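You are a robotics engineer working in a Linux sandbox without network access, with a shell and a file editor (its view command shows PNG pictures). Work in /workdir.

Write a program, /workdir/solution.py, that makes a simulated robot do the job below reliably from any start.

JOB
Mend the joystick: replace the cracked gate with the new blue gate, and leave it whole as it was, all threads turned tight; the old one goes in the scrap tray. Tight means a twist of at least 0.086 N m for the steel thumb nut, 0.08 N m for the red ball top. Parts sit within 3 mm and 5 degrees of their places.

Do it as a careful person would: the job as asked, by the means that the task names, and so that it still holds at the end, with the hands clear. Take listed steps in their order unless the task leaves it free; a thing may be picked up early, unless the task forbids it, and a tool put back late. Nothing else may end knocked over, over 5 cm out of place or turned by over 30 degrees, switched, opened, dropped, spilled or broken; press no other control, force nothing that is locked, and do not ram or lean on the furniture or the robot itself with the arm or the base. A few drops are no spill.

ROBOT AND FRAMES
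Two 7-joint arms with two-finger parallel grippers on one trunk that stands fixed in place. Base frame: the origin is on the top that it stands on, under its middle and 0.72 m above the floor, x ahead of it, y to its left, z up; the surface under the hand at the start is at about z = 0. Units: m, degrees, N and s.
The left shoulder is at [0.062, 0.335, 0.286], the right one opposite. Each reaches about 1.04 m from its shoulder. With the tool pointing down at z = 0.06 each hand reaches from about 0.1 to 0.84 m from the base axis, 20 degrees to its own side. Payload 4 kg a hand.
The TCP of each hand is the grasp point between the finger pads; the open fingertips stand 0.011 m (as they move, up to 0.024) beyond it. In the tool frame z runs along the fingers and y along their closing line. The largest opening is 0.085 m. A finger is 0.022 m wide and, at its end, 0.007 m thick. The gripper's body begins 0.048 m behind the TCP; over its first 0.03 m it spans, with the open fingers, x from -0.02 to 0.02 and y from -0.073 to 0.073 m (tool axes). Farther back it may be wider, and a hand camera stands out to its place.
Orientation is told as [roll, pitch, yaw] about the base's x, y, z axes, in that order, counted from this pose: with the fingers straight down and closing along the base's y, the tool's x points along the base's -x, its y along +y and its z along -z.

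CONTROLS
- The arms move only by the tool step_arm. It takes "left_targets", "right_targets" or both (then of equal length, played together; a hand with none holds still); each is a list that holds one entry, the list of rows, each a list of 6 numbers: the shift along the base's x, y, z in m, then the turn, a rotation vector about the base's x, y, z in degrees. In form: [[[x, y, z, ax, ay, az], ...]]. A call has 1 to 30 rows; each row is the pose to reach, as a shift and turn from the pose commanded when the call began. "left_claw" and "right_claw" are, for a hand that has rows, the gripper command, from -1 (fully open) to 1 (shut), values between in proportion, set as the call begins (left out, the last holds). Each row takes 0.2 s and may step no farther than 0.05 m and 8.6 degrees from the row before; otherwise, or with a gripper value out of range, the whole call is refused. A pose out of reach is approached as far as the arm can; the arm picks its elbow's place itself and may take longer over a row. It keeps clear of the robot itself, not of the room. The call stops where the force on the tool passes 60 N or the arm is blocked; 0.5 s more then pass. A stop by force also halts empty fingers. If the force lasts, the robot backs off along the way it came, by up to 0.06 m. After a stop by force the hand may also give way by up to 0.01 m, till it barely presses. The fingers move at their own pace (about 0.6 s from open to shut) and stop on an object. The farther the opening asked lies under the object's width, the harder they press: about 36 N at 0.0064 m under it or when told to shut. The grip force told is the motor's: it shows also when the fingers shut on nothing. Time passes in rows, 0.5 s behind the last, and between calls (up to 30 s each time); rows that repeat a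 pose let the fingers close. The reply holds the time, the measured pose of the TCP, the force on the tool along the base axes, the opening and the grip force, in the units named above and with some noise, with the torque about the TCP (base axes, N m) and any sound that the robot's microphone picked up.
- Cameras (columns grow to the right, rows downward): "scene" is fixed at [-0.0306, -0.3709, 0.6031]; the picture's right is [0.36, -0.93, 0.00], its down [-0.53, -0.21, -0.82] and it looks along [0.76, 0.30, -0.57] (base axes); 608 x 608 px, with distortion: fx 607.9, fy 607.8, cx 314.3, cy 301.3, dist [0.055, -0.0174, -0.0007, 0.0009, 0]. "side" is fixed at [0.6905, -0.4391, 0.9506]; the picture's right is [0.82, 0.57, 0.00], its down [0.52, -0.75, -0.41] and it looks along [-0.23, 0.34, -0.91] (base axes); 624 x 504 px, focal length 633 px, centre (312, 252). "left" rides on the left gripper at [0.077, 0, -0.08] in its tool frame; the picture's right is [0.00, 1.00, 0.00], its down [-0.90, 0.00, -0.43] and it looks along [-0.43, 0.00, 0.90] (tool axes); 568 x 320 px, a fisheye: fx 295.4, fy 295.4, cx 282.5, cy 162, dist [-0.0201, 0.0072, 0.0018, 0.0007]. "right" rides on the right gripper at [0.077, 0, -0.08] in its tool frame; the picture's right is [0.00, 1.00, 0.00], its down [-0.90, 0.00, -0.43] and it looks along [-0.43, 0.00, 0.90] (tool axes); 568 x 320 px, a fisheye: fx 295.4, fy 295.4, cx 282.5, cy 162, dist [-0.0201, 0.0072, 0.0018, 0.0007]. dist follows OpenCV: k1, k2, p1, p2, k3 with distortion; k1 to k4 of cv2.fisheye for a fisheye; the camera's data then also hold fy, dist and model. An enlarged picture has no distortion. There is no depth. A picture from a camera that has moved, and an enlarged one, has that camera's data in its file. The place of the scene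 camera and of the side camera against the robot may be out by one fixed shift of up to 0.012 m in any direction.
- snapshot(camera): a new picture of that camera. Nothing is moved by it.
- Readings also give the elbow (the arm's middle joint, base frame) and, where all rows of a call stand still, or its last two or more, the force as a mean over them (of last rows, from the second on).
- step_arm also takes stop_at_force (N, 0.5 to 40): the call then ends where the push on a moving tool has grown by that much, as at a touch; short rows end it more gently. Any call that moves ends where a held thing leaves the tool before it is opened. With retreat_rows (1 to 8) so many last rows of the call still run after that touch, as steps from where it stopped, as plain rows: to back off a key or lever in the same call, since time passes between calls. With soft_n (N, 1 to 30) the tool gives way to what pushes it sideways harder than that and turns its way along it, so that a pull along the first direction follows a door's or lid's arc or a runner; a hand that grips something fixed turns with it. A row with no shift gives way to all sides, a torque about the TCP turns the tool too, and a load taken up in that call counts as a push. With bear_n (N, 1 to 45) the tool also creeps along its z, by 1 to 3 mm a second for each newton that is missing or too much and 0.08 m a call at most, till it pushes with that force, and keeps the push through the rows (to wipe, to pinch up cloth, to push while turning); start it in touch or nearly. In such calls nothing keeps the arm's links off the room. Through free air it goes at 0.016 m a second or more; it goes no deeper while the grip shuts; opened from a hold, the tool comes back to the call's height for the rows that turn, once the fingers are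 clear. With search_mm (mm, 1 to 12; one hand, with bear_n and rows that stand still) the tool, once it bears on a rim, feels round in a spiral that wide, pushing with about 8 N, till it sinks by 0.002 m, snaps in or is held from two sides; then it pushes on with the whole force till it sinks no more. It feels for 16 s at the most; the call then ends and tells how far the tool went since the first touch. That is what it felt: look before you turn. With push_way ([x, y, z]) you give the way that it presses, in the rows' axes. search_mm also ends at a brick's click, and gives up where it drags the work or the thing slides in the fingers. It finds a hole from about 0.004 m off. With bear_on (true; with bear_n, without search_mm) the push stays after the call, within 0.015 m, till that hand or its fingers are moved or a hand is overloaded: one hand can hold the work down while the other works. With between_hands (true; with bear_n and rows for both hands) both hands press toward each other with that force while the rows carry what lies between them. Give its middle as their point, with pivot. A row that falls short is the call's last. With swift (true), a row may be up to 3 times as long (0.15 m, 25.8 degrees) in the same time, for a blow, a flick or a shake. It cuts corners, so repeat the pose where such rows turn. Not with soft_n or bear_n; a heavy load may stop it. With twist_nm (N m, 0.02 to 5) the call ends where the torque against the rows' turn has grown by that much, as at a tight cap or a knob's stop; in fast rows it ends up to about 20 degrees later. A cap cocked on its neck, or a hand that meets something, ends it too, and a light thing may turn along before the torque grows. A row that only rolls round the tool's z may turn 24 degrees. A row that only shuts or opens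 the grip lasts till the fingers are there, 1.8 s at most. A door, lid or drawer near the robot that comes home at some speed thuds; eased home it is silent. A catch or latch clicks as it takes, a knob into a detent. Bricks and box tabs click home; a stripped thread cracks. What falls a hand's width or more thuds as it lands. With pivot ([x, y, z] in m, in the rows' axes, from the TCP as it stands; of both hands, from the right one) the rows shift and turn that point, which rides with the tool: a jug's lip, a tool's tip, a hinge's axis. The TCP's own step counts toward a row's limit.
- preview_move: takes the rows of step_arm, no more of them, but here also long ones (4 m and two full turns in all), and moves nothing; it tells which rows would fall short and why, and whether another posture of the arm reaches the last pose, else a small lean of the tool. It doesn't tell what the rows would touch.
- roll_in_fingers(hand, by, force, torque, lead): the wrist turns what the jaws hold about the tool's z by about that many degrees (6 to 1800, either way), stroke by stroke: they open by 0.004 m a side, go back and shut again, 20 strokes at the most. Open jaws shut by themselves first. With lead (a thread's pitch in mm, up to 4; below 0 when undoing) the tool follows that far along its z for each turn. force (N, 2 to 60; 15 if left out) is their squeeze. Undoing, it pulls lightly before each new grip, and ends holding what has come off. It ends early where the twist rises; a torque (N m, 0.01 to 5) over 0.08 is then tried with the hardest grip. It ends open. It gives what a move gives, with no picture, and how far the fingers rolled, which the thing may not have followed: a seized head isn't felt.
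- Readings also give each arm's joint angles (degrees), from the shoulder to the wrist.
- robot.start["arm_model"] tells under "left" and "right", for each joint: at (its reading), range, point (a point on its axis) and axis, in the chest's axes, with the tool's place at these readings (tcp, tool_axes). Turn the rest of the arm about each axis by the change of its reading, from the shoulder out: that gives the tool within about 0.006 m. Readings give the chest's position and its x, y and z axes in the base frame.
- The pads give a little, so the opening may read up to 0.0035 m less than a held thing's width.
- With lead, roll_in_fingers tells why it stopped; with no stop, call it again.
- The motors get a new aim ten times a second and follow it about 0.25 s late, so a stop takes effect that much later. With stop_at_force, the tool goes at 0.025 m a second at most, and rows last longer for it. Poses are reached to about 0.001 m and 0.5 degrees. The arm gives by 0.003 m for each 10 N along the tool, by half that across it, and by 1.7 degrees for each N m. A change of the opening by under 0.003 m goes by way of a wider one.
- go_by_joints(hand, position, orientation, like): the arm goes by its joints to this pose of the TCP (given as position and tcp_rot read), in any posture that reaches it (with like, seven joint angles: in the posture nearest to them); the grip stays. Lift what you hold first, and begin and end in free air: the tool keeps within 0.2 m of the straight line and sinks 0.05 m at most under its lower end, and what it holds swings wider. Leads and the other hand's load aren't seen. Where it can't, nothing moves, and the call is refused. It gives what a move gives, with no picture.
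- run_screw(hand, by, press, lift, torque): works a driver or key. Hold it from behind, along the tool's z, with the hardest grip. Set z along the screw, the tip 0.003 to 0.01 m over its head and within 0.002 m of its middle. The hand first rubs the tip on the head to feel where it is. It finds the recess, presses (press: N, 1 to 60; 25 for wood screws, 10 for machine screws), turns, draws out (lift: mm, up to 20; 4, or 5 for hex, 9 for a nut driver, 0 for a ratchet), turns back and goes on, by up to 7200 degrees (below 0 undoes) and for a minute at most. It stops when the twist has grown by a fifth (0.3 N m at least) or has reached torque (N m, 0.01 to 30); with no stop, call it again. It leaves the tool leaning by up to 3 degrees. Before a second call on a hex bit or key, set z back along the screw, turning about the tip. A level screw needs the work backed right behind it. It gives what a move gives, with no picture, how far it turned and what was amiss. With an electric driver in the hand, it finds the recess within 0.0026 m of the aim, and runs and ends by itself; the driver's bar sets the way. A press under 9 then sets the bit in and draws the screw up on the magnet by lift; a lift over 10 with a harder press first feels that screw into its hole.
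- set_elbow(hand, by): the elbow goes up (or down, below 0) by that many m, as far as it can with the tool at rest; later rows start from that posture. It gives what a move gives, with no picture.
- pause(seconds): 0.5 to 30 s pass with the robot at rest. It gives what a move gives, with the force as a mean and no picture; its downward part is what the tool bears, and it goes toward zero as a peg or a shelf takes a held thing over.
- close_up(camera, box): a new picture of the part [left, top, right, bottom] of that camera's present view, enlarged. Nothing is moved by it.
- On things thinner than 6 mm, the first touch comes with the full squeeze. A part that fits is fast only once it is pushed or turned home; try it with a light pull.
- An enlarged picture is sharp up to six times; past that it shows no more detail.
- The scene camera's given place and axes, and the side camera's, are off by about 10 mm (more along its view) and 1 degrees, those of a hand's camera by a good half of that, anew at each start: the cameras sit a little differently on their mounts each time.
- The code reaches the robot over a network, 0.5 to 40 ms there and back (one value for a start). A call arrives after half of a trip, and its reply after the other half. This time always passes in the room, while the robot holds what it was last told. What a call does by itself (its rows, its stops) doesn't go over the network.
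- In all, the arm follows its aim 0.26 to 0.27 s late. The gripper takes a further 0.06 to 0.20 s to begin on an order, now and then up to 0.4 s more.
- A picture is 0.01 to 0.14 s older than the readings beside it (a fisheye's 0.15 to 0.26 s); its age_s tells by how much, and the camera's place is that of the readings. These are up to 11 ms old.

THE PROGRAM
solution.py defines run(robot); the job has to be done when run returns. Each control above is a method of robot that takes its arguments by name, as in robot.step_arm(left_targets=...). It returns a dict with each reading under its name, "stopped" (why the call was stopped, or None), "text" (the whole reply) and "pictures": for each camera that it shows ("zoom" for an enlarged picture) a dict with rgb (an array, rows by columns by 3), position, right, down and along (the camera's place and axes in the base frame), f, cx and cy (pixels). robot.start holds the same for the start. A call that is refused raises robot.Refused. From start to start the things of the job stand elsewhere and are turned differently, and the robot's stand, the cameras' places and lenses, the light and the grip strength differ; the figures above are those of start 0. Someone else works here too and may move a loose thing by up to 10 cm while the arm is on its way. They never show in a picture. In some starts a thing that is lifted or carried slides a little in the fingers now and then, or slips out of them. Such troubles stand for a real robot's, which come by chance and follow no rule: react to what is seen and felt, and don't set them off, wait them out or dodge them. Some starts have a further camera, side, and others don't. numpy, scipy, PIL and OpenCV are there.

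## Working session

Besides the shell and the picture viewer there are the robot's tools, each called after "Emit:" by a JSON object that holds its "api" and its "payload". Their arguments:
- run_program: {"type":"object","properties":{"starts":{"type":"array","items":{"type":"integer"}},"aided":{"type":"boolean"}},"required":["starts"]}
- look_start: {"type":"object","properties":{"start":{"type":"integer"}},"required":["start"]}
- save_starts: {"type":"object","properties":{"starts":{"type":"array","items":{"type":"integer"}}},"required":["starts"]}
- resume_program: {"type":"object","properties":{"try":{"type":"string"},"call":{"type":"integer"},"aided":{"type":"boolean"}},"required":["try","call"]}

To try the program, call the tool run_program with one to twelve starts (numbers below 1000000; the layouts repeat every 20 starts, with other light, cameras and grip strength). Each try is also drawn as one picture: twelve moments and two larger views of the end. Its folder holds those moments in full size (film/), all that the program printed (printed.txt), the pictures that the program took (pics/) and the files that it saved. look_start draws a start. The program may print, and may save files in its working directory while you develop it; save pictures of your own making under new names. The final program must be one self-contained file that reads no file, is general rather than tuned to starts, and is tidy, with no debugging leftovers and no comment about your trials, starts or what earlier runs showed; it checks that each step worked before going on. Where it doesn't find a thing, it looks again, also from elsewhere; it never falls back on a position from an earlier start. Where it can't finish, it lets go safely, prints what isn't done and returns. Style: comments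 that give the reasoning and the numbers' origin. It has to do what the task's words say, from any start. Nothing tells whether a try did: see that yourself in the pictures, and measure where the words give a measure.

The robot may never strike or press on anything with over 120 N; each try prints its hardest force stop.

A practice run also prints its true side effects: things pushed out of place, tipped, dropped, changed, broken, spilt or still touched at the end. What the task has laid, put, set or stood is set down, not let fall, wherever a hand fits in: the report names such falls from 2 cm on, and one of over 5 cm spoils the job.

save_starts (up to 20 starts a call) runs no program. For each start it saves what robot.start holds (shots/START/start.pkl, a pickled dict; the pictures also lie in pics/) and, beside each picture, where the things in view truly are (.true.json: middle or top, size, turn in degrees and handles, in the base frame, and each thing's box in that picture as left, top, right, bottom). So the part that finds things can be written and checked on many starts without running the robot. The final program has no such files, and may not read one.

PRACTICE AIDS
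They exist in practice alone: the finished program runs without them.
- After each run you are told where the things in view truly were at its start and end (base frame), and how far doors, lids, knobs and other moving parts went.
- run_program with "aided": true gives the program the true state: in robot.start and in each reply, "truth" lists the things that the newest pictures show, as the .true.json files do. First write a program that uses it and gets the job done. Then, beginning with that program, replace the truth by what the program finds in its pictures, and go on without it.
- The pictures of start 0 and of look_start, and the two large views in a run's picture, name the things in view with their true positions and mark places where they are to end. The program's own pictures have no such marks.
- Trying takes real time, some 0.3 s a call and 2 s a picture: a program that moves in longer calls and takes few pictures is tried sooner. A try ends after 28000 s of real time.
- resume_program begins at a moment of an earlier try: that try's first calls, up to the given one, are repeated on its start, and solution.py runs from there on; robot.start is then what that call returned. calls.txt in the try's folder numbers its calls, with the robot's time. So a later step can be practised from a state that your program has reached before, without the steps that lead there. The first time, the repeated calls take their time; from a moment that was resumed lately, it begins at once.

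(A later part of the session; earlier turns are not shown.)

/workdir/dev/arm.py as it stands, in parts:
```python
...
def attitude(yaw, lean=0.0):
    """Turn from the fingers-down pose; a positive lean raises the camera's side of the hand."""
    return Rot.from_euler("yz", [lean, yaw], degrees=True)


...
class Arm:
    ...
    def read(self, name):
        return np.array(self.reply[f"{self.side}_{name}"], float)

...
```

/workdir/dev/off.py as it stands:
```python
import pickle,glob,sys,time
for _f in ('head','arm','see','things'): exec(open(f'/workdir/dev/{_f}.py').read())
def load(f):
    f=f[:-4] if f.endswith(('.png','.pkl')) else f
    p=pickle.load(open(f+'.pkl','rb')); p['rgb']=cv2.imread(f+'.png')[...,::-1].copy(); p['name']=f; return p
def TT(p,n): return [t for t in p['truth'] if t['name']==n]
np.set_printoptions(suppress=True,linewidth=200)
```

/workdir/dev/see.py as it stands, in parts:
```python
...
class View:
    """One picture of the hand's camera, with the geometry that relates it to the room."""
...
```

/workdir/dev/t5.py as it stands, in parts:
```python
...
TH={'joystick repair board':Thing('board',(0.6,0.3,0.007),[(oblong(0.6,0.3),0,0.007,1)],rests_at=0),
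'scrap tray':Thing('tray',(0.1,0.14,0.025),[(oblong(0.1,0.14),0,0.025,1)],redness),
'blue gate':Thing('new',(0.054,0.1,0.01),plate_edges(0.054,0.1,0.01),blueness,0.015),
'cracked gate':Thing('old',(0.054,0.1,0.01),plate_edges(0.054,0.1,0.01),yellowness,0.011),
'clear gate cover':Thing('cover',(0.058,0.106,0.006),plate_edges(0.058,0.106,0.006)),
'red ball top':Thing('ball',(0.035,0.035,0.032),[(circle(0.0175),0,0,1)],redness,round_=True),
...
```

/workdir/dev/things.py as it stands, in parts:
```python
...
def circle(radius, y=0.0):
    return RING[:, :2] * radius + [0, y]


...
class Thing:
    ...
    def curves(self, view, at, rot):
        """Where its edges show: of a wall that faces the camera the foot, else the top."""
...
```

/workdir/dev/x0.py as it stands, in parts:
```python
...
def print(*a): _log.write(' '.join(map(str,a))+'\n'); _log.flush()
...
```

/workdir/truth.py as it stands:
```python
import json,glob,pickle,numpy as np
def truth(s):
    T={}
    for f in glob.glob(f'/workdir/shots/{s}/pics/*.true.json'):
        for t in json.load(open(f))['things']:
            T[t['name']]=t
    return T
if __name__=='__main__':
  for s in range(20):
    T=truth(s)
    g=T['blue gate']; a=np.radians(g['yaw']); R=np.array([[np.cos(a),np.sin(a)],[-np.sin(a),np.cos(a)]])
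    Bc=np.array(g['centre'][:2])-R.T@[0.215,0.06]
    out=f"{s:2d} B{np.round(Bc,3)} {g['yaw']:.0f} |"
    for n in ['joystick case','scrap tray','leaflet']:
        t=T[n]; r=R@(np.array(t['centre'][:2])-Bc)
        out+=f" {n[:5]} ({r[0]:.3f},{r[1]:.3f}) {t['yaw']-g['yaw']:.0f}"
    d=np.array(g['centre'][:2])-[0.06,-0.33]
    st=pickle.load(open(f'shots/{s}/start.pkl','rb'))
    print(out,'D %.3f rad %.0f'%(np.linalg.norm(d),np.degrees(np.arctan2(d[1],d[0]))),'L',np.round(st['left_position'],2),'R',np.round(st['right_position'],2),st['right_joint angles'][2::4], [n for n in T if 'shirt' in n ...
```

View /workdir/start0/pics/000_side.png

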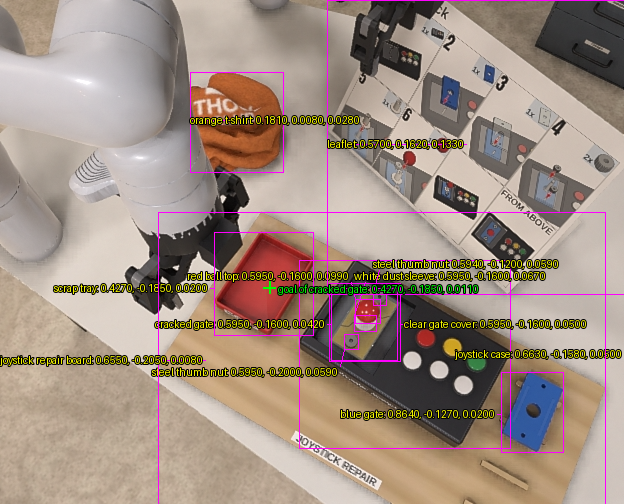

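```bash
cd /workdir && ls runs/012_start45 && ls runs/012_start40 && cat runs/012_start45/printed.txt | head -20; cat mont.py; cat dev/t3.py
```

```text
calls.txt
film
film.png
log.txt
p001_o.pkl
p001_o.png
p002_s.pkl
p002_s.png
p003_s.pkl
p003_s.png
p004_s.pkl
p004_s.png
p005_s.pkl
p005_s.png
p006_s.pkl
p006_s.png
p007_s.pkl
p007_s.png
p008_c.pkl
p008_c.png
p009_hp_ball.pkl
p009_hp_ball.png
p010_d_ball.pkl
p010_d_ball.png
p011_c.pkl
p011_c.png
p012_hg_sleeve.pkl
p012_hg_sleeve.png
p013_hp_sleeve.pkl
p013_hp_sleeve.png
p014_d_sleeve.pkl
p014_d_sleeve.png
p015_c.pkl
p015_c.png
p016_hp_nut0.pkl
p016_hp_nut0.png
p017_d_nut0.pkl
p017_d_nut0.png
p018_c.pkl
p018_c.png
p019_hp_nut1.pkl
p019_hp_nut1.png
p020_d_nut1.pkl
p020_d_nut1.png
p021_c.pkl
p021_c.png
p022_hg_cover.pkl
p022_hg_cover.png
p023_hp_cover.pkl
p023_hp_cover.png
p024_d_cover.pkl
p024_d_cover.png
p025_c.pkl
p025_c.png
p026_hg_old.pkl
p026_hg_old.png
p027_hp_old.pkl
p027_hp_old.png
p028_d_old.pkl
p028_d_old.png
p029_o2.pkl
p029_o2.png
p030_b.pkl
p030_b.png
p031_b2.pkl
p031_b2.png
p032_hg_new.pkl
p032_hg_new.png
p033_hl_new.pkl
p033_hl_new.png
p034_h_new.pkl
p034_h_new.png
p035_hz_new.pkl
p035_hz_new.png
p036_he_new.pkl
p036_he_new.png
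p037_hs_new.pkl
p037_hs_new.png
p038_e_new.pkl
p038_e_new.png
p039_l_cover.pkl
p039_l_cover.png
p040_lz_cover.pkl
p040_lz_cover.png
p041_hg_cover.pkl
p041_hg_cover.png
p042_h_cover.pkl
p042_h_cover.png
p043_hz_cover.pkl
p043_hz_cover.png
p044_he_cover.pkl
p044_he_cover.png
p045_hs_cover.pkl
p045_hs_cover.png
p046_e_cover.pkl
p046_e_cover.png
p047_l_nut0.pkl
p047_l_nut0.png
p048_lz_nut0.pkl
p048_lz_nut0.png
p049_hg_nut0.pkl
p049_hg_nut0.png
p050_h_nut0.pkl
p050_h_nut0.png
p051_hz_nut0.pkl
p051_hz_nut0.png
p052_he_nut0.pkl
p052_he_nut0.png
p053_hs_nut0.pkl
p053_hs_nut0.png
p054_e_nut0.pkl
p054_e_nut0.png
p055_l_nut1.pkl
p055_l_nut1.png
p056_lz_nut1.pkl
p056_lz_nut1.png
p057_hg_nut1.pkl
p057_hg_nut1.png
p058_h_nut1.pkl
p058_h_nut1.png
p059_hz_nut1.pkl
p059_hz_nut1.png
p060_he_nut1.pkl
p060_he_nut1.png
p061_hs_nut1.pkl
p061_hs_nut1.png
p062_e_nut1.pkl
p062_e_nut1.png
p063_l_sleeve.pkl
p063_l_sleeve.png
p064_lz_sleeve.pkl
p064_lz_sleeve.png
p065_hg_sleeve.pkl
p065_hg_sleeve.png
p066_h_sleeve.pkl
p066_h_sleeve.png
p067_hz_sleeve.pkl
p067_hz_sleeve.png
p068_he_sleeve.pkl
p068_he_sleeve.png
p069_hs_sleeve.pkl
p069_hs_sleeve.png
p070_e_sleeve.pkl
p070_e_sleeve.png
p071_l_ball.pkl
p071_l_ball.png
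p072_lz_ball.pkl
p072_lz_ball.png
p073_hg_ball.pkl
p073_hg_ball.png
p074_h_ball.pkl
p074_h_ball.png
p075_hz_ball.pkl
p075_hz_ball.png
p076_he_ball.pkl
p076_he_ball.png
p077_hs_ball.pkl
p077_hs_ball.png
p078_e_ball.pkl
p078_e_ball.png
p079_o3.pkl
p079_o3.png
pics
printed.txt
solution.py
calls.txt
film
film.png
log.txt
p001_o.pkl
p001_o.png
p002_s.pkl
p002_s.png
p003_s.pkl
p003_s.png
p004_s.pkl
p004_s.png
p005_s.pkl
p005_s.png
p006_s.pkl
p006_s.png
p007_s.pkl
p007_s.png
p008_c.pkl
p008_c.png
p009_hp_ball.pkl
p009_hp_ball.png
p010_d_ball.pkl
p010_d_ball.png
p011_c.pkl
p011_c.png
p012_hg_sleeve.pkl
p012_hg_sleeve.png
p013_hp_sleeve.pkl
p013_hp_sleeve.png
p014_d_sleeve.pkl
p014_d_sleeve.png
p015_c.pkl
p015_c.png
p016_hp_nut0.pkl
p016_hp_nut0.png
p017_d_nut0.pkl
p017_d_nut0.png
p018_c.pkl
p018_c.png
p019_hp_nut1.pkl
p019_hp_nut1.png
p020_d_nut1.pkl
p020_d_nut1.png
p021_c.pkl
p021_c.png
p022_hg_cover.pkl
p022_hg_cover.png
p023_hp_cover.pkl
p023_hp_cover.png
p024_d_cover.pkl
p024_d_cover.png
p025_c.pkl
p025_c.png
p026_hg_old.pkl
p026_hg_old.png
p027_hp_old.pkl
p027_hp_old.png
p028_d_old.pkl
p028_d_old.png
p029_o2.pkl
p029_o2.png
p030_b.pkl
p030_b.png
p031_b2.pkl
p031_b2.png
p032_hg_new.pkl
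p032_hg_new.png
p033_hl_new.pkl
p033_hl_new.png
p034_h_new.pkl
p034_h_new.png
p035_hz_new.pkl
p035_hz_new.png
p036_he_new.pkl
p036_he_new.png
p037_hs_new.pkl
p037_hs_new.png
p038_e_new.pkl
p038_e_new.png
p039_l_cover.pkl
p039_l_cover.png
p040_lz_cover.pkl
p040_lz_cover.png
p041_hg_cover.pkl
p041_hg_cover.png
p042_h_cover.pkl
p042_h_cover.png
p043_hz_cover.pkl
p043_hz_cover.png
p044_he_cover.pkl
p044_he_cover.png
p045_hs_cover.pkl
p045_hs_cover.png
p046_e_cover.pkl
p046_e_cover.png
p047_l_nut0.pkl
p047_l_nut0.png
p048_lz_nut0.pkl
p048_lz_nut0.png
p049_hg_nut0.pkl
p049_hg_nut0.png
p050_h_nut0.pkl
p050_h_nut0.png
p051_hz_nut0.pkl
p051_hz_nut0.png
p052_he_nut0.pkl
p052_he_nut0.png
p053_hs_nut0.pkl
p053_hs_nut0.png
pics
printed.txt
solution.py
import cv2,numpy as np,sys,glob
# mont.py out cols size files...
out,cols,size=sys.argv[1],int(sys.argv[2]),int(sys.argv[3])
ims=[]
for f in sys.argv[4:]:
    im=cv2.imread(f); s=size/max(im.shape[:2]); im=cv2.resize(im,None,fx=s,fy=s,interpolation=cv2.INTER_AREA if s<1 else cv2.INTER_CUBIC)
    cv2.putText(im,f.split('/')[-1][:-4],(4,14),0,0.5,(0,255,255),1); ims.append(im)
rows=[]
for i in range(0,len(ims),cols):
    r=ims[i:i+cols]; H=max(x.shape[0] for x in r)
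    row=np.zeros((H,size*cols,3),np.uint8)
    for j,x in enumerate(r): row[:x.shape[0],j*size:j*size+x.shape[1]]=x
    rows.append(row)
cv2.imwrite(out,np.vstack(rows))
exec(open('dev/off.py').read())
from truth import truth
def hull(w):
    t=tip_length(w); P=[]
    prof=[(w/2+0.007,t,0.011),(w/2+0.013,t-0.040,0.011),(w/2+0.029,t-0.046,0.0135),(0.071,-0.085,0.0135)]
    for a,b in zip(prof,prof[1:]):
        for s in np.linspace(0,1,7):
            y,z,x=np.array(a)*(1-s)+np.array(b)*s
            P+=[(-x,y,z),(-x,-y,z)]
    for s in np.linspace(0,1,5):
        y=(w/2+0.012)*(1-s)+0.015*s; z=(t-0.04)*(1-s)-0.075*s
        P+=[(-0.02,y,z),(-0.02,-y,z)]
    for z in (-0.08,-0.1,-0.14):
        P+=[(-0.04,y,z) for y in (-0.03,0,0.03)]
    return np.array(P)
def tcp_for(c,R,z,w): return np.array([c[0],c[1],z])-R@[-0.011,0,tip_length(w)]
def gaps(P,k):
    q=attitude(k['yaw']).inv().apply(P-[*k['centre'][:2],0])
    d=np.c_[abs(q[:,0])-0.135,abs(q[:,1])-0.08,q[:,2]-0.051]; a=np.where((d>0).any(1),np.linalg.norm(np.maximum(d,0),axis=1),d.max(1)).min()
    b=1
    for B in BUTTONS:
        d=np.c_[np.hypot(q[:,0]+0.068-B[0],q[:,1]-B[1])-0.013,q[:,2]-0.058]; b=min(b,np.where((d>0).any(1),np.linalg.norm(np.maximum(d,0),axis=1),d.max(1)).min())
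    return a*1000,b*1000
for s in range(20):
    T=truth(s); g=T['blue gate']; k=T['joystick case']; out=f'{s:2d}'
    for skew,minlean in ((38,25),(38,32)):
      az=g['yaw']+90-skew
      for lean in range(minlean,70):
        R=tool_axes(attitude(az-180,lean)); p=tcp_for(g['centre'],R,0.02,0.085)
        if np.linalg.norm(p-R[:,2]*0.3095-SHOULDER)<0.728: break
      out+=f' || lean {lean}'
      for w,z in ((0.085,0.0205),(0.07,0.02),(0.054,0.018)):
        out+=' | %4.0f %4.0f'%gaps(hull(w)@R.T+tcp_for(g['centre'],R,z,w),k)
    print(out)
```

```bash
cd /workdir && python3 mont.py pics/m1.png 3 568 runs/012_start45/p00{1_o,8_c}.png runs/012_start45/p0{29_o2,30_b,31_b2,34_h_new,39_l_cover,47_l_nut0,63_l_sleeve,71_l_ball,28_d_old,79_o3}.png
```

```text
(no output)
```

View /workdir/pics/m1.png

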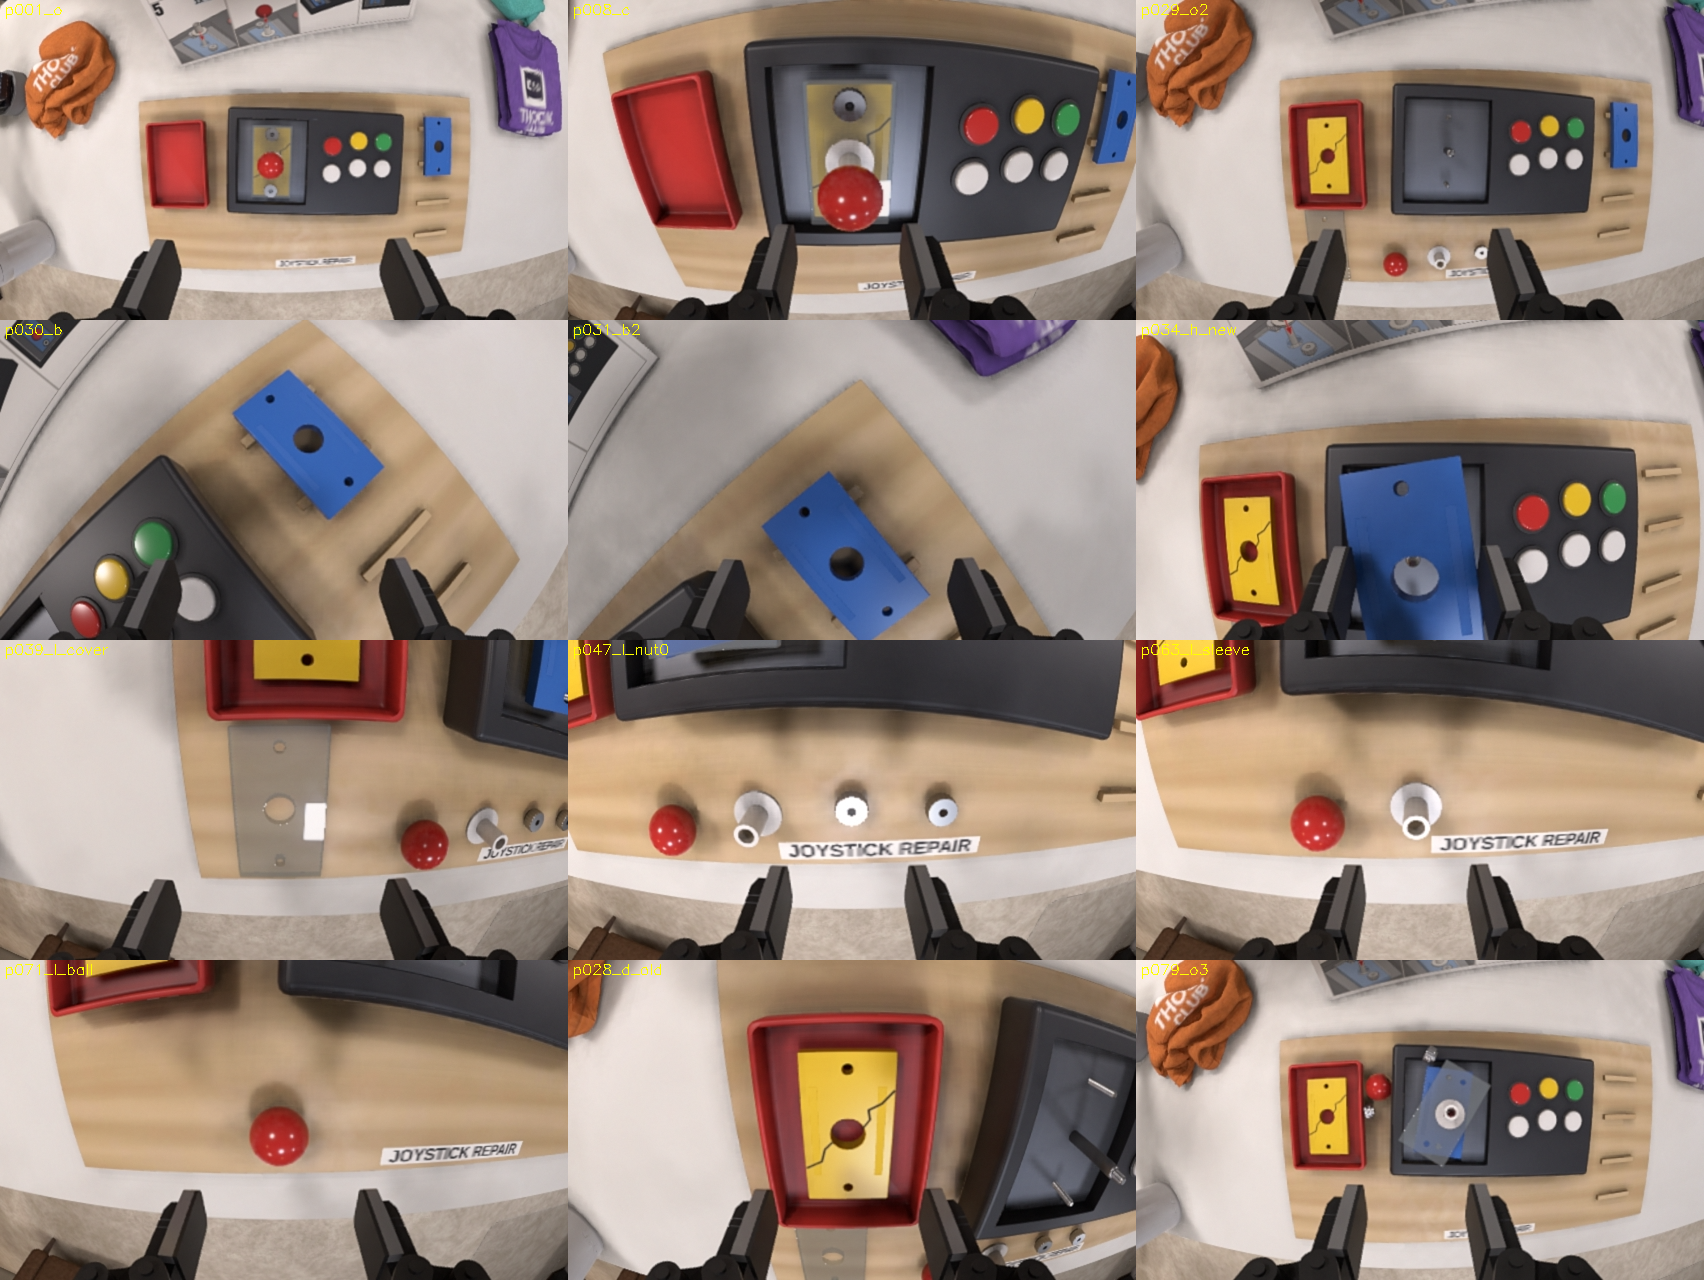

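```bash
cd /workdir && grep -n "STROKES\|CREEP\|SETTLED\|GRIP\|PUT\|MADE\|TRUE-MEM\|INHAND\|LEAN" runs/012_start40/log.txt | head -60; grep -n "roll_in\|RIF" -r runs/*/printed.txt runs/*/log.txt | head; sed -n '/== fetch/,/== seat/p' runs/012_start40/log.txt | cut -c1-230
```

```text
40:GRIP ball 0.0345 [ -0.2   0.  -27.7]
111:STROKES 9
119:PUT ball [ 526.7 -332.5    6. ]
132:GRIP sleeve 0.0157 [ -0.4   0.  -34.6]
145:PUT sleeve [ 586.5 -322.4    7.2]
160:GRIP nut0 0.0201 [ -0.3   0.  -25.3]
230:STROKES 9
240:PUT nut0 [ 645.9 -315.4    8.1]
255:GRIP nut1 0.0202 [  1.5   0.  -24.8]
322:STROKES 9
332:PUT nut1 [ 698.7 -307.4    9.3]
345:GRIP cover 0.0581 [  0.8   0.  -20.6]
358:PUT cover [ 424.3 -317.7    7.2]
373:GRIP old 0.054 [  1.2   0.  -22. ]
386:PUT old [ 426.3 -184.4   13.9]
398:LEAN 30
425:INHAND [ 12.47   0.36 -23.07  30.     0.  ] [ 23.66  -0.91 -45.37  31.15  10.11] 0.6375
439:SETTLED 4 [ 0.06 -0.25]
442:CREEP bottom 67.1
446:CREEP bottom 67.1
449:CREEP bottom 67.0
459:TRUE-MEM [ 0.70256968 -0.28813825]
467:GRIP cover 0.0581 [ -0.3   0.  -19.5]
494:SETTLED 3 [0.01 0.13]
498:CREEP bottom 52.6
501:CREEP bottom 37.0
511:TRUE-MEM [ 0.05720146 -0.55345532]
521:GRIP nut0 0.0194 [ -0.    0.  -24.5]
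544:SETTLED 3 [ 0.14 -0.28]
548:CREEP bottom 55.7
553:MADE 214 214
560:MADE 285 500
568:MADE 296 795
577:MADE 259 1054
585:MADE 260 1314
592:MADE 260 1574
runs/012_start45/log.txt:723:  t=857.9   RIF -> [587.6, -114.8, 96.5] [-0.2, -0.5, 15.1] F=[-0.13, 0.14, 0.38] Tz=-0.01 o=29.1 g=0.0 j7=-164.5 fingers rolled: 970.0 | strokes: 6
runs/012_start45/log.txt:728:  t=901.5   RIF -> [591.1, -112.8, 103.9] [0.4, 0.2, -164.7] F=[0.37, 0.23, 2.32] Tz=0.01 o=0.2 g=35.3 j7=-10.4 fingers rolled: 360.0 | strokes: 3 | stopped: the grip shut on nothing
runs/012_start45/log.txt:732:  t=903.6   RIF -> [591.1, -112.8, 104.0] [0.5, 0.2, -164.7] F=[0.23, 0.35, 0.47] Tz=-0.02 o=0.2 g=34.6 j7=-10.4 fingers rolled: 0.0 | strokes: 0 | stopped: the jaws are shut, and hold nothing
runs/012_start45/log.txt:734:  t=905.6   RIF -> [591.1, -112.8, 103.9] [0.5, 0.2, -164.7] F=[0.16, 0.19, 0.34] Tz=0.01 o=0.2 g=35.4 j7=-10.4 fingers rolled: 0.0 | strokes: 0 | stopped: the jaws are shut, and hold nothing
runs/012_start45/log.txt:735:  t=926.9   RIF -> [591.1, -112.9, 101.2] [0.3, 0.3, -165.0] F=[-0.19, 0.03, 0.06] Tz=0.02 o=0.2 g=35.0 j7=-10.5 fingers rolled: 180.0 | strokes: 2 | stopped: the grip shut on nothing
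== fetch
  t=508.0 3x[0.0, 0.0, -98.5]   -> [549.2, -186.1, 199.0] [0.0, 20.0, -90.0] F=[-0.2, -0.1, 0.5] Tz=0.0 o=61.9 g=0.0 j7=51.4 
  t=510.1 8x[243.0, 4.8, -89.7]/43 w85.3  -> [792.6, -181.9, 109.0] [-0.5, 35.3, -130.2] F=[-0.2, -0.3, -0.8] Tz=0.02 o=84.6 g=0.1 j7=30.1 
  pic p030_b
LEAN 30
  t=513.5 3x[72.6, 54.0, -15.2]/9   -> [863.4, -127.3, 94.3] [0.0, 30.2, -122.9] F=[0.0, 0.7, 0.2] Tz=0.02 o=84.6 g=0.0 j7=47.5 
  pic p031_b2
[  0.2  81.  -56.7  16.3  33.9  68.5  47.5]
  t=516.3 2x[0.0, 0.0, -45.0]   -> [863.6, -126.3, 49.0] [0.0, 30.1, -122.9] F=[0.4, 0.7, -0.4] Tz=0.03 o=84.6 g=0.1 j7=47.9 
  t=517.8 5x[0.0, 0.0, -14.5]  {'stop_at_force': 4} -> [864.6, -125.6, 34.8] [0.0, 30.1, -122.9] F=[0.5, 0.4, -0.1] Tz=-0.01 o=84.6 g=0.0 j7=48.5 
[ -0.4  85.  -55.6  18.7  33.5  62.9  48.5]
  t=518.8 2x[-0.7, -1.1, 2.3] w78.0  -> [864.1, -126.6, 38.2] [0.0, 30.1, -122.9] F=[0.2, -0.4, -0.7] Tz=0.0 o=77.9 g=0.0 j7=48.2 
        true blue gate1 [0.864, -0.127, 0.02] 5.0 0
  t=519.7 2x[-0.5, -0.8, 1.2] w72.0  -> [864.2, -127.0, 39.6] [0.1, 30.2, -122.9] F=[0.5, -0.9, 1.4] Tz=0.0 o=72.5 g=1.0 j7=48.2 
        true blue gate1 [0.864, -0.127, 0.02] 3.0 0
  t=521.2 2x[-0.4, -0.6, 0.8] w67.0  -> [863.5, -127.4, 39.6] [0.0, 30.2, -122.9] F=[-0.5, 0.3, 0.3] Tz=0.03 o=66.7 g=0.9 j7=48.0 
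        true blue gate1 [0.864, -0.128, 0.02] -5.0 0
  t=522.7 2x[-0.4, -0.5, 0.6] w62.0  -> [863.7, -128.5, 41.8] [0.0, 30.2, -122.9] F=[0.0, 0.2, 0.9] Tz=0.0 o=62.2 g=1.2 j7=48.2 stopped in row 2 (right hand): the held thing left the tool; the commanded pose is now the measured on
        true blue gate1 [0.864, -0.129, 0.02] -9.0 0
  t=524.2 2x[-0.5, -1.2, -1.4] w58.0  -> [863.0, -129.4, 41.1] [0.0, 30.5, -122.9] F=[1.1, 1.5, 2.8] Tz=0.0 o=59.6 g=4.1 j7=48.1 stopped in row 2 (right hand): the held thing left the tool; the commanded pose is now the measured o
        true blue gate1 [0.863, -0.13, 0.02] -15.0 0
  t=525.8 1x[0.0, -0.7, -0.4]   -> [862.0, -130.3, 40.2] [-0.1, 30.8, -123.0] F=[1.5, 0.6, 4.0] Tz=0.03 o=59.1 g=2.4 j7=47.8 stopped in row 1 (right hand): the held thing left the tool; the commanded pose is now the measured one
        true joystick case1 [0.664, -0.161, 0.05] 2.0 0
        true blue gate1 [0.863, -0.13, 0.02] -17.0 0
  t=527.3 1x[0.0, 0.0, 0.0] w0.0  -> [862.3, -130.7, 41.3] [-0.3, 30.5, -122.7] F=[-0.35, -0.52, 5.55] Tz=0.02 o=57.6 g=35.7 j7=48.8 
        true joystick case1 [0.664, -0.16, 0.05] 2.0 0
        true blue gate1 [0.863, -0.13, 0.02] -20.0 0
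  pic p032_hg_new
  t=531.1 6x[0.0, 0.0, 30.0]  {'stop_at_force': 6} -> [861.1, -130.8, 65.5] [-0.2, 30.6, -122.6] F=[0.3, 0.6, 0.2] Tz=-0.01 o=0.0 g=29.6 j7=48.0 stopped in row 6 (right hand): the held thing left the tool; the commanded pose is no
        true blue gate1 [0.862, -0.128, 0.02] -22.0 0
  pic p033_hl_new
INHAND [ 12.47   0.36 -23.07  30.     0.  ] [ 23.66  -0.91 -45.37  31.15  10.11] 0.6375
  t=533.5 3x[-20.0, -20.0, 90.0]   -> [840.2, -151.9, 154.6] [-0.1, 30.6, -122.7] F=[-0.5, 0.3, 0.5] Tz=0.01 o=0.0 g=29.2 j7=44.6 
== seat new
```

```bash
cd /workdir && python3 mont.py pics/m1.png 5 340 runs/012_start45/p0{09_hp_ball,12_hg_sleeve,13_hp_sleeve,16_hp_nut0,22_hg_cover,23_hp_cover,26_hg_old,27_hp_old,42_h_cover,43_hz_cover,49_hg_nut0,51_hz_nut0,67_hz_sleeve,75_hz_ball}.png runs/012_start40/p044_he_cover.png
```

```text
(no output)
```

View /workdir/pics/m1.png

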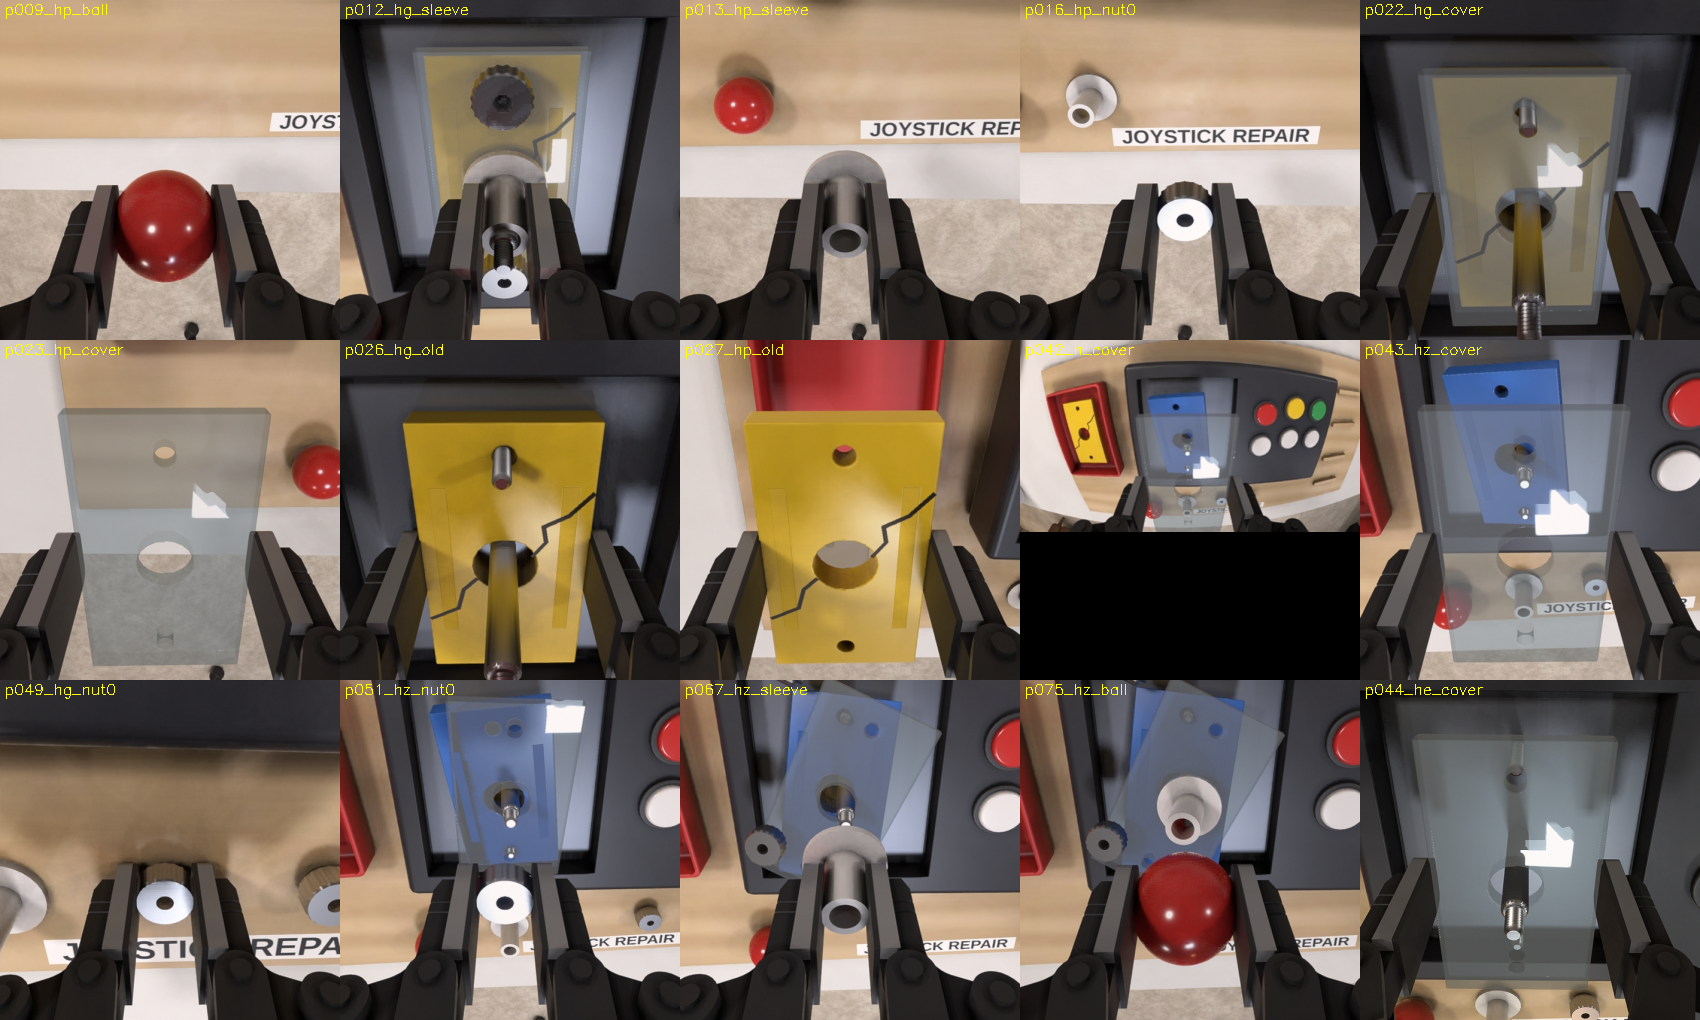

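```bash
cd /workdir && cat > dev/t6.py <<'EOF'
exec(open('dev/t5.py').read().split("if __name__")[0])
BY={t.name:t for t in TH.values()}
def overlay(v,curves,crop=None):
    im=v.picture['rgb'][...,::-1].copy(); k=2
    im=cv2.resize(im,None,fx=k,fy=k,interpolation=cv2.INTER_CUBIC)
    for c in curves:
        for p in c: cv2.circle(im,tuple(np.round(((p+0.5)*k-0.5)*16).astype(int)),16,(0,255,0),-1,cv2.LINE_AA,4)
    a=np.concatenate(curves)*k; lo=np.maximum(a.min(0)-40,0).astype(int); hi=(a.max(0)+40).astype(int)
    return im[lo[1]:hi[1],lo[0]:hi[0]]
if __name__=='__main__':
  for f in sys.argv[1:]:
    p=load(f); v=View(p,p['mount']); name,off,tilt=p['held']; t=BY[name.rstrip('01')]
    R=Rot.from_euler('xyz',p['rot'],degrees=True)
    posed=lambda x:(p['tcp']+R.apply(x[:3]),R*attitude(0,-x[3])*attitude(90+x[4]))
    x0=np.r_[off,tilt,0]
    x,sh=t.fit(v,posed,x0,[0.002,0.0005,0.002,3,0.5],0.003)
    print(f[9:-4],v.rgb.shape[:2],np.round(x0*[1e3,1e3,1e3,1,1],1),np.round((x-x0)*[1e3,1e3,1e3,1,1],2),round(sh,2))
    cv2.imwrite('pics/ov_'+f[14:16]+f.split('/')[-1][4:],overlay(v,t.curves(v,*posed(x))))
EOF
rm -f pics/ov_*; for n in cover old nut0 sleeve ball; do python3 dev/t6.py $(ls runs/012_start*/p*_h[gpze]_$n.png); done
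```

```text
start40/p022_hg_cover (568, 568) [  0.8   0.  -20.6   0.    0. ] [ 0.44 -0.05 -0.46  0.41  0.14] 0.81
start40/p023_hp_cover (568, 568) [  0.8   0.  -20.6   0.    0. ] [ 0.26 -0.01 -0.31  0.37  0.16] 0.82
start40/p041_hg_cover (568, 568) [ -0.3   0.  -19.5   0.    0. ] [ 0.22 -0.06 -0.67 -0.17 -0.15] 0.82
start40/p043_hz_cover (568, 568) [ -0.3   0.  -19.5   0.    0. ] [ 0.33  0.15 -0.49 -0.07 -0.1 ] 0.83
start40/p044_he_cover (568, 568) [ -0.3   0.  -19.5   0.    0. ] [ 2.05 -0.19 -1.18 -0.82 -0.09] 0.79
start45/p022_hg_cover (568, 568) [  1.2   0.  -20.9   0.    0. ] [ 0.83 -0.3  -0.21  0.42 -0.12] 0.85
start45/p023_hp_cover (568, 568) [  1.2   0.  -20.9   0.    0. ] [ 0.95 -0.11 -0.2   0.33 -0.07] 0.82
start45/p041_hg_cover (568, 568) [  0.2   0.  -21.5   0.    0. ] [ 1.74  0.09 -0.48 -0.3   0.11] 0.82
start45/p043_hz_cover (568, 568) [  0.2   0.  -21.5   0.    0. ] [ 1.12 -0.07 -0.92  0.39  0.15] 0.86
start45/p044_he_cover (568, 568) [  0.2   0.  -21.5   0.    0. ] [ 0.7  -0.13  0.02 -0.39 -0.  ] 0.88
start48/p022_hg_cover (568, 568) [ -0.1   0.  -21.1   0.    0. ] [ 0.44  0.16 -0.74  0.7   0.4 ] 0.84
start48/p023_hp_cover (568, 568) [ -0.1   0.  -21.1   0.    0. ] [ 0.62  0.13 -0.57  0.53  0.44] 0.84
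start48/p041_hg_cover (568, 568) [  0.4   0.  -20.6   0.    0. ] [ 0.54  0.18 -0.37  0.13 -0.05] 0.79
start48/p043_hz_cover (568, 568) [  0.4   0.  -20.6   0.    0. ] [ 1.8   0.24 -0.66 -0.29 -0.01] 0.83
start48/p044_he_cover (568, 568) [  0.4   0.  -20.6   0.    0. ] [ 1.77  0.4  -0.83 -0.49 -0.01] 0.85
start49/p022_hg_cover (568, 568) [ -0.    0.  -20.4   0.    0. ] [ 0.44 -0.07 -0.58  0.44  0.08] 0.85
start49/p023_hp_cover (568, 568) [ -0.    0.  -20.4   0.    0. ] [ 0.69 -0.02 -2.86  0.25  0.12] 0.83
start49/p041_hg_cover (568, 568) [ -0.1   0.  -21.4   0.    0. ] [ 1.09 -0.1  -1.03  0.87  0.  ] 0.83
start49/p043_hz_cover (568, 568) [ -0.1   0.  -21.4   0.    0. ] [ 2.58  0.31 -0.84 -0.15  0.19] 0.88
start49/p044_he_cover (568, 568) [ -0.1   0.  -21.4   0.    0. ] [ 1.12 -0.14 -0.41  0.46  0.06] 0.83
start40/p026_hg_old (568, 568) [  1.2   0.  -22.    0.    0. ] [ 0.52 -0.09 -0.45  0.64 -0.25] 0.77
start40/p027_hp_old (568, 568) [  1.2   0.  -22.    0.    0. ] [ 0.44  0.09 -0.51  0.71 -0.22] 0.83
start45/p026_hg_old (568, 568) [ -0.3   0.  -22.8   0.    0. ] [ 0.83 -0.05 -0.32  0.25  0.09] 0.82
start45/p027_hp_old (568, 568) [ -0.3   0.  -22.8   0.    0. ] [ 0.8  -0.13 -0.47  0.13  0.07] 0.92
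start48/p026_hg_old (568, 568) [  0.5   0.  -22.5   0.    0. ] [ 1.1   0.36 -0.51  0.78  0.39] 0.8
start48/p027_hp_old (568, 568) [  0.5   0.  -22.5   0.    0. ] [ 0.7   0.15 -0.45  0.66  0.43] 0.87
start49/p026_hg_old (568, 568) [ -1.8   0.  -22.4   0.    0. ] [ 2.36 -0.27 -1.14 -0.62 -0.03] 0.7
start49/p027_hp_old (568, 568) [ -1.8   0.  -22.4   0.    0. ] [ 0.56  0.13 -3.36  0.65  0.08] 0.92
start40/p016_hp_nut0 (568, 568) [ -0.3   0.  -25.3   0.    0. ] [ 3.77 -0.36 -5.53 -0.07  0.  ] 1.0
start40/p049_hg_nut0 (568, 568) [ -0.    0.  -24.5   0.    0. ] [ 4.22 -0.3  -4.37 -0.05  0.  ] 1.0
start40/p051_hz_nut0 (568, 568) [ -0.    0.  -24.5   0.    0. ] [ 4.48 -0.   -4.15  0.11  0.  ] 1.0
start40/p052_he_nut0 (568, 568) [ -0.    0.  -24.5   0.    0. ] [ 4.55 -0.26 -2.52  1.05  0.  ] 0.99
start45/p016_hp_nut0 (568, 568) [  1.2   0.  -27.6   0.    0. ] [ 2.08 -0.09 -2.95  0.07  0.  ] 1.0
start45/p049_hg_nut0 (568, 568) [ -1.1   0.  -24.6   0.    0. ] [ 3.05  0.17 -3.41 -0.26  0.  ] 1.0
start45/p051_hz_nut0 (568, 568) [ -1.1   0.  -24.6   0.    0. ] [ 3.7   0.06 -3.95  0.4   0.  ] 0.98
start45/p052_he_nut0 (568, 568) [ -1.1   0.  -24.6   0.    0. ] [ 3.27 -0.12 -3.67  0.23  0.  ] 0.99
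start48/p016_hp_nut0 (568, 568) [  0.6   0.  -26.9   0.    0. ] [ 2.77  0.7  -4.52  0.48  0.  ] 1.0
start48/p049_hg_nut0 (568, 568) [  0.2   0.  -24.5   0.    0. ] [ 2.29  0.53 -4.1  -0.53  0.  ] 1.0
start48/p051_hz_nut0 (568, 568) [  0.2   0.  -24.5   0.    0. ] [ 2.36  0.29 -3.65 -0.81  0.  ] 0.94
start48/p052_he_nut0 (568, 568) [  0.2   0.  -24.5   0.    0. ] [ 2.81  0.29 -4.14 -0.    0.  ] 0.97
start49/p016_hp_nut0 (568, 568) [  0.3   0.  -25.5   0.    0. ] [ 2.95 -0.03 -3.83  0.75  0.  ] 0.99
start49/p049_hg_nut0 (568, 568) [ -1.2   0.  -24.4   0.    0. ] [ 4.   -0.06 -4.46  0.68  0.  ] 0.98
start49/p051_hz_nut0 (568, 568) [ -1.2   0.  -24.4   0.    0. ] [ 4.04  0.25 -4.38  1.07  0.  ] 0.97
start49/p052_he_nut0 (568, 568) [ -1.2   0.  -24.4   0.    0. ] [ 4.03  0.04 -3.86  0.93  0.  ] 1.0
start40/p012_hg_sleeve (568, 568) [ -0.4   0.  -34.6   0.    0. ] [ 1.66 -0.19 -2.66 -1.24  0.  ] 0.74
start40/p013_hp_sleeve (568, 568) [ -0.4   0.  -34.6   0.    0. ] [-1.22 -0.05 -0.79 -3.29  0.  ] 0.78
start45/p012_hg_sleeve (568, 568) [  1.1   0.  -35.3   0.    0. ] [ 1.84 -0.32 -1.71 -0.74  0.  ] 0.72
start45/p013_hp_sleeve (568, 568) [  1.1   0.  -35.3   0.    0. ] [-0.66  0.15 -0.21 -3.3   0.  ] 0.77
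start45/p065_hg_sleeve (568, 568) [ -0.8   0.  -34.7   0.    0. ] [ 1.41 -0.17 -1.93 -1.11  0.  ] 0.76
start45/p067_hz_sleeve (568, 568) [ -0.8   0.  -34.7   0.    0. ] [-2.27  0.06  0.61 -3.53  0.  ] 0.79
start45/p068_he_sleeve (568, 568) [ -0.8   0.  -34.7   0.    0. ] [-1.72  0.02  0.02 -3.78 -0.  ] 0.78
start48/p012_hg_sleeve (568, 568) [  0.2   0.  -35.1   0.    0. ] [ 1.46  0.36 -2.3  -1.85 -0.  ] 0.66
start48/p013_hp_sleeve (568, 568) [  0.2   0.  -35.1   0.    0. ] [-1.05  0.38 -0.33 -3.77 -0.  ] 0.84
start49/p012_hg_sleeve (568, 568) [  0.4   0.  -34.3   0.    0. ] [ 2.13 -0.23 -2.64 -1.11  0.  ] 0.66
start49/p013_hp_sleeve (568, 568) [  0.4   0.  -34.3   0.    0. ] [-0.53  0.06 -1.   -3.24  0.  ] 0.83
start40/p009_hp_ball (568, 568) [ -0.2   0.  -27.7   0.    0. ] [-0.37  0.1   1.25  0.21  0.  ] 0.69
start45/p009_hp_ball (568, 568) [  0.4   0.  -28.3   0.    0. ] [ 0.2  -0.09 -0.41 -0.11  0.  ] 0.79
start45/p073_hg_ball (568, 568) [  0.1   0.  -27.5   0.    0. ] [ 0.54 -0.09  0.1  -0.31  0.  ] 0.85
start45/p075_hz_ball (568, 568) [  0.1   0.  -27.5   0.    0. ] [ 0.4  -0.22 -0.12 -0.23  0.  ] 0.77
start45/p076_he_ball (568, 568) [  0.1   0.  -27.5   0.    0. ] [ 0.6   0.07 -0.45 -0.34  0.  ] 0.9
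start48/p009_hp_ball (568, 568) [  0.1   0.  -28.6   0.    0. ] [-0.15  0.25  0.3   0.08  0.  ] 0.75
start49/p009_hp_ball (568, 568) [ -0.2   0.  -28.5   0.    0. ] [ 0.91  0.3   0.56 -0.52  0.  ] 0.71
```

```bash
cd /workdir && python3 mont.py pics/m1.png 4 420 pics/ov_49_hz_cover.png pics/ov_49_hp_cover.png pics/ov_49_hp_old.png pics/ov_45_hp_old.png pics/ov_45_hz_nut0.png pics/ov_45_hz_sleeve.png pics/ov_45_hz_ball.png pics/ov_40_hp_ball.png
```

```text
(no output)
```

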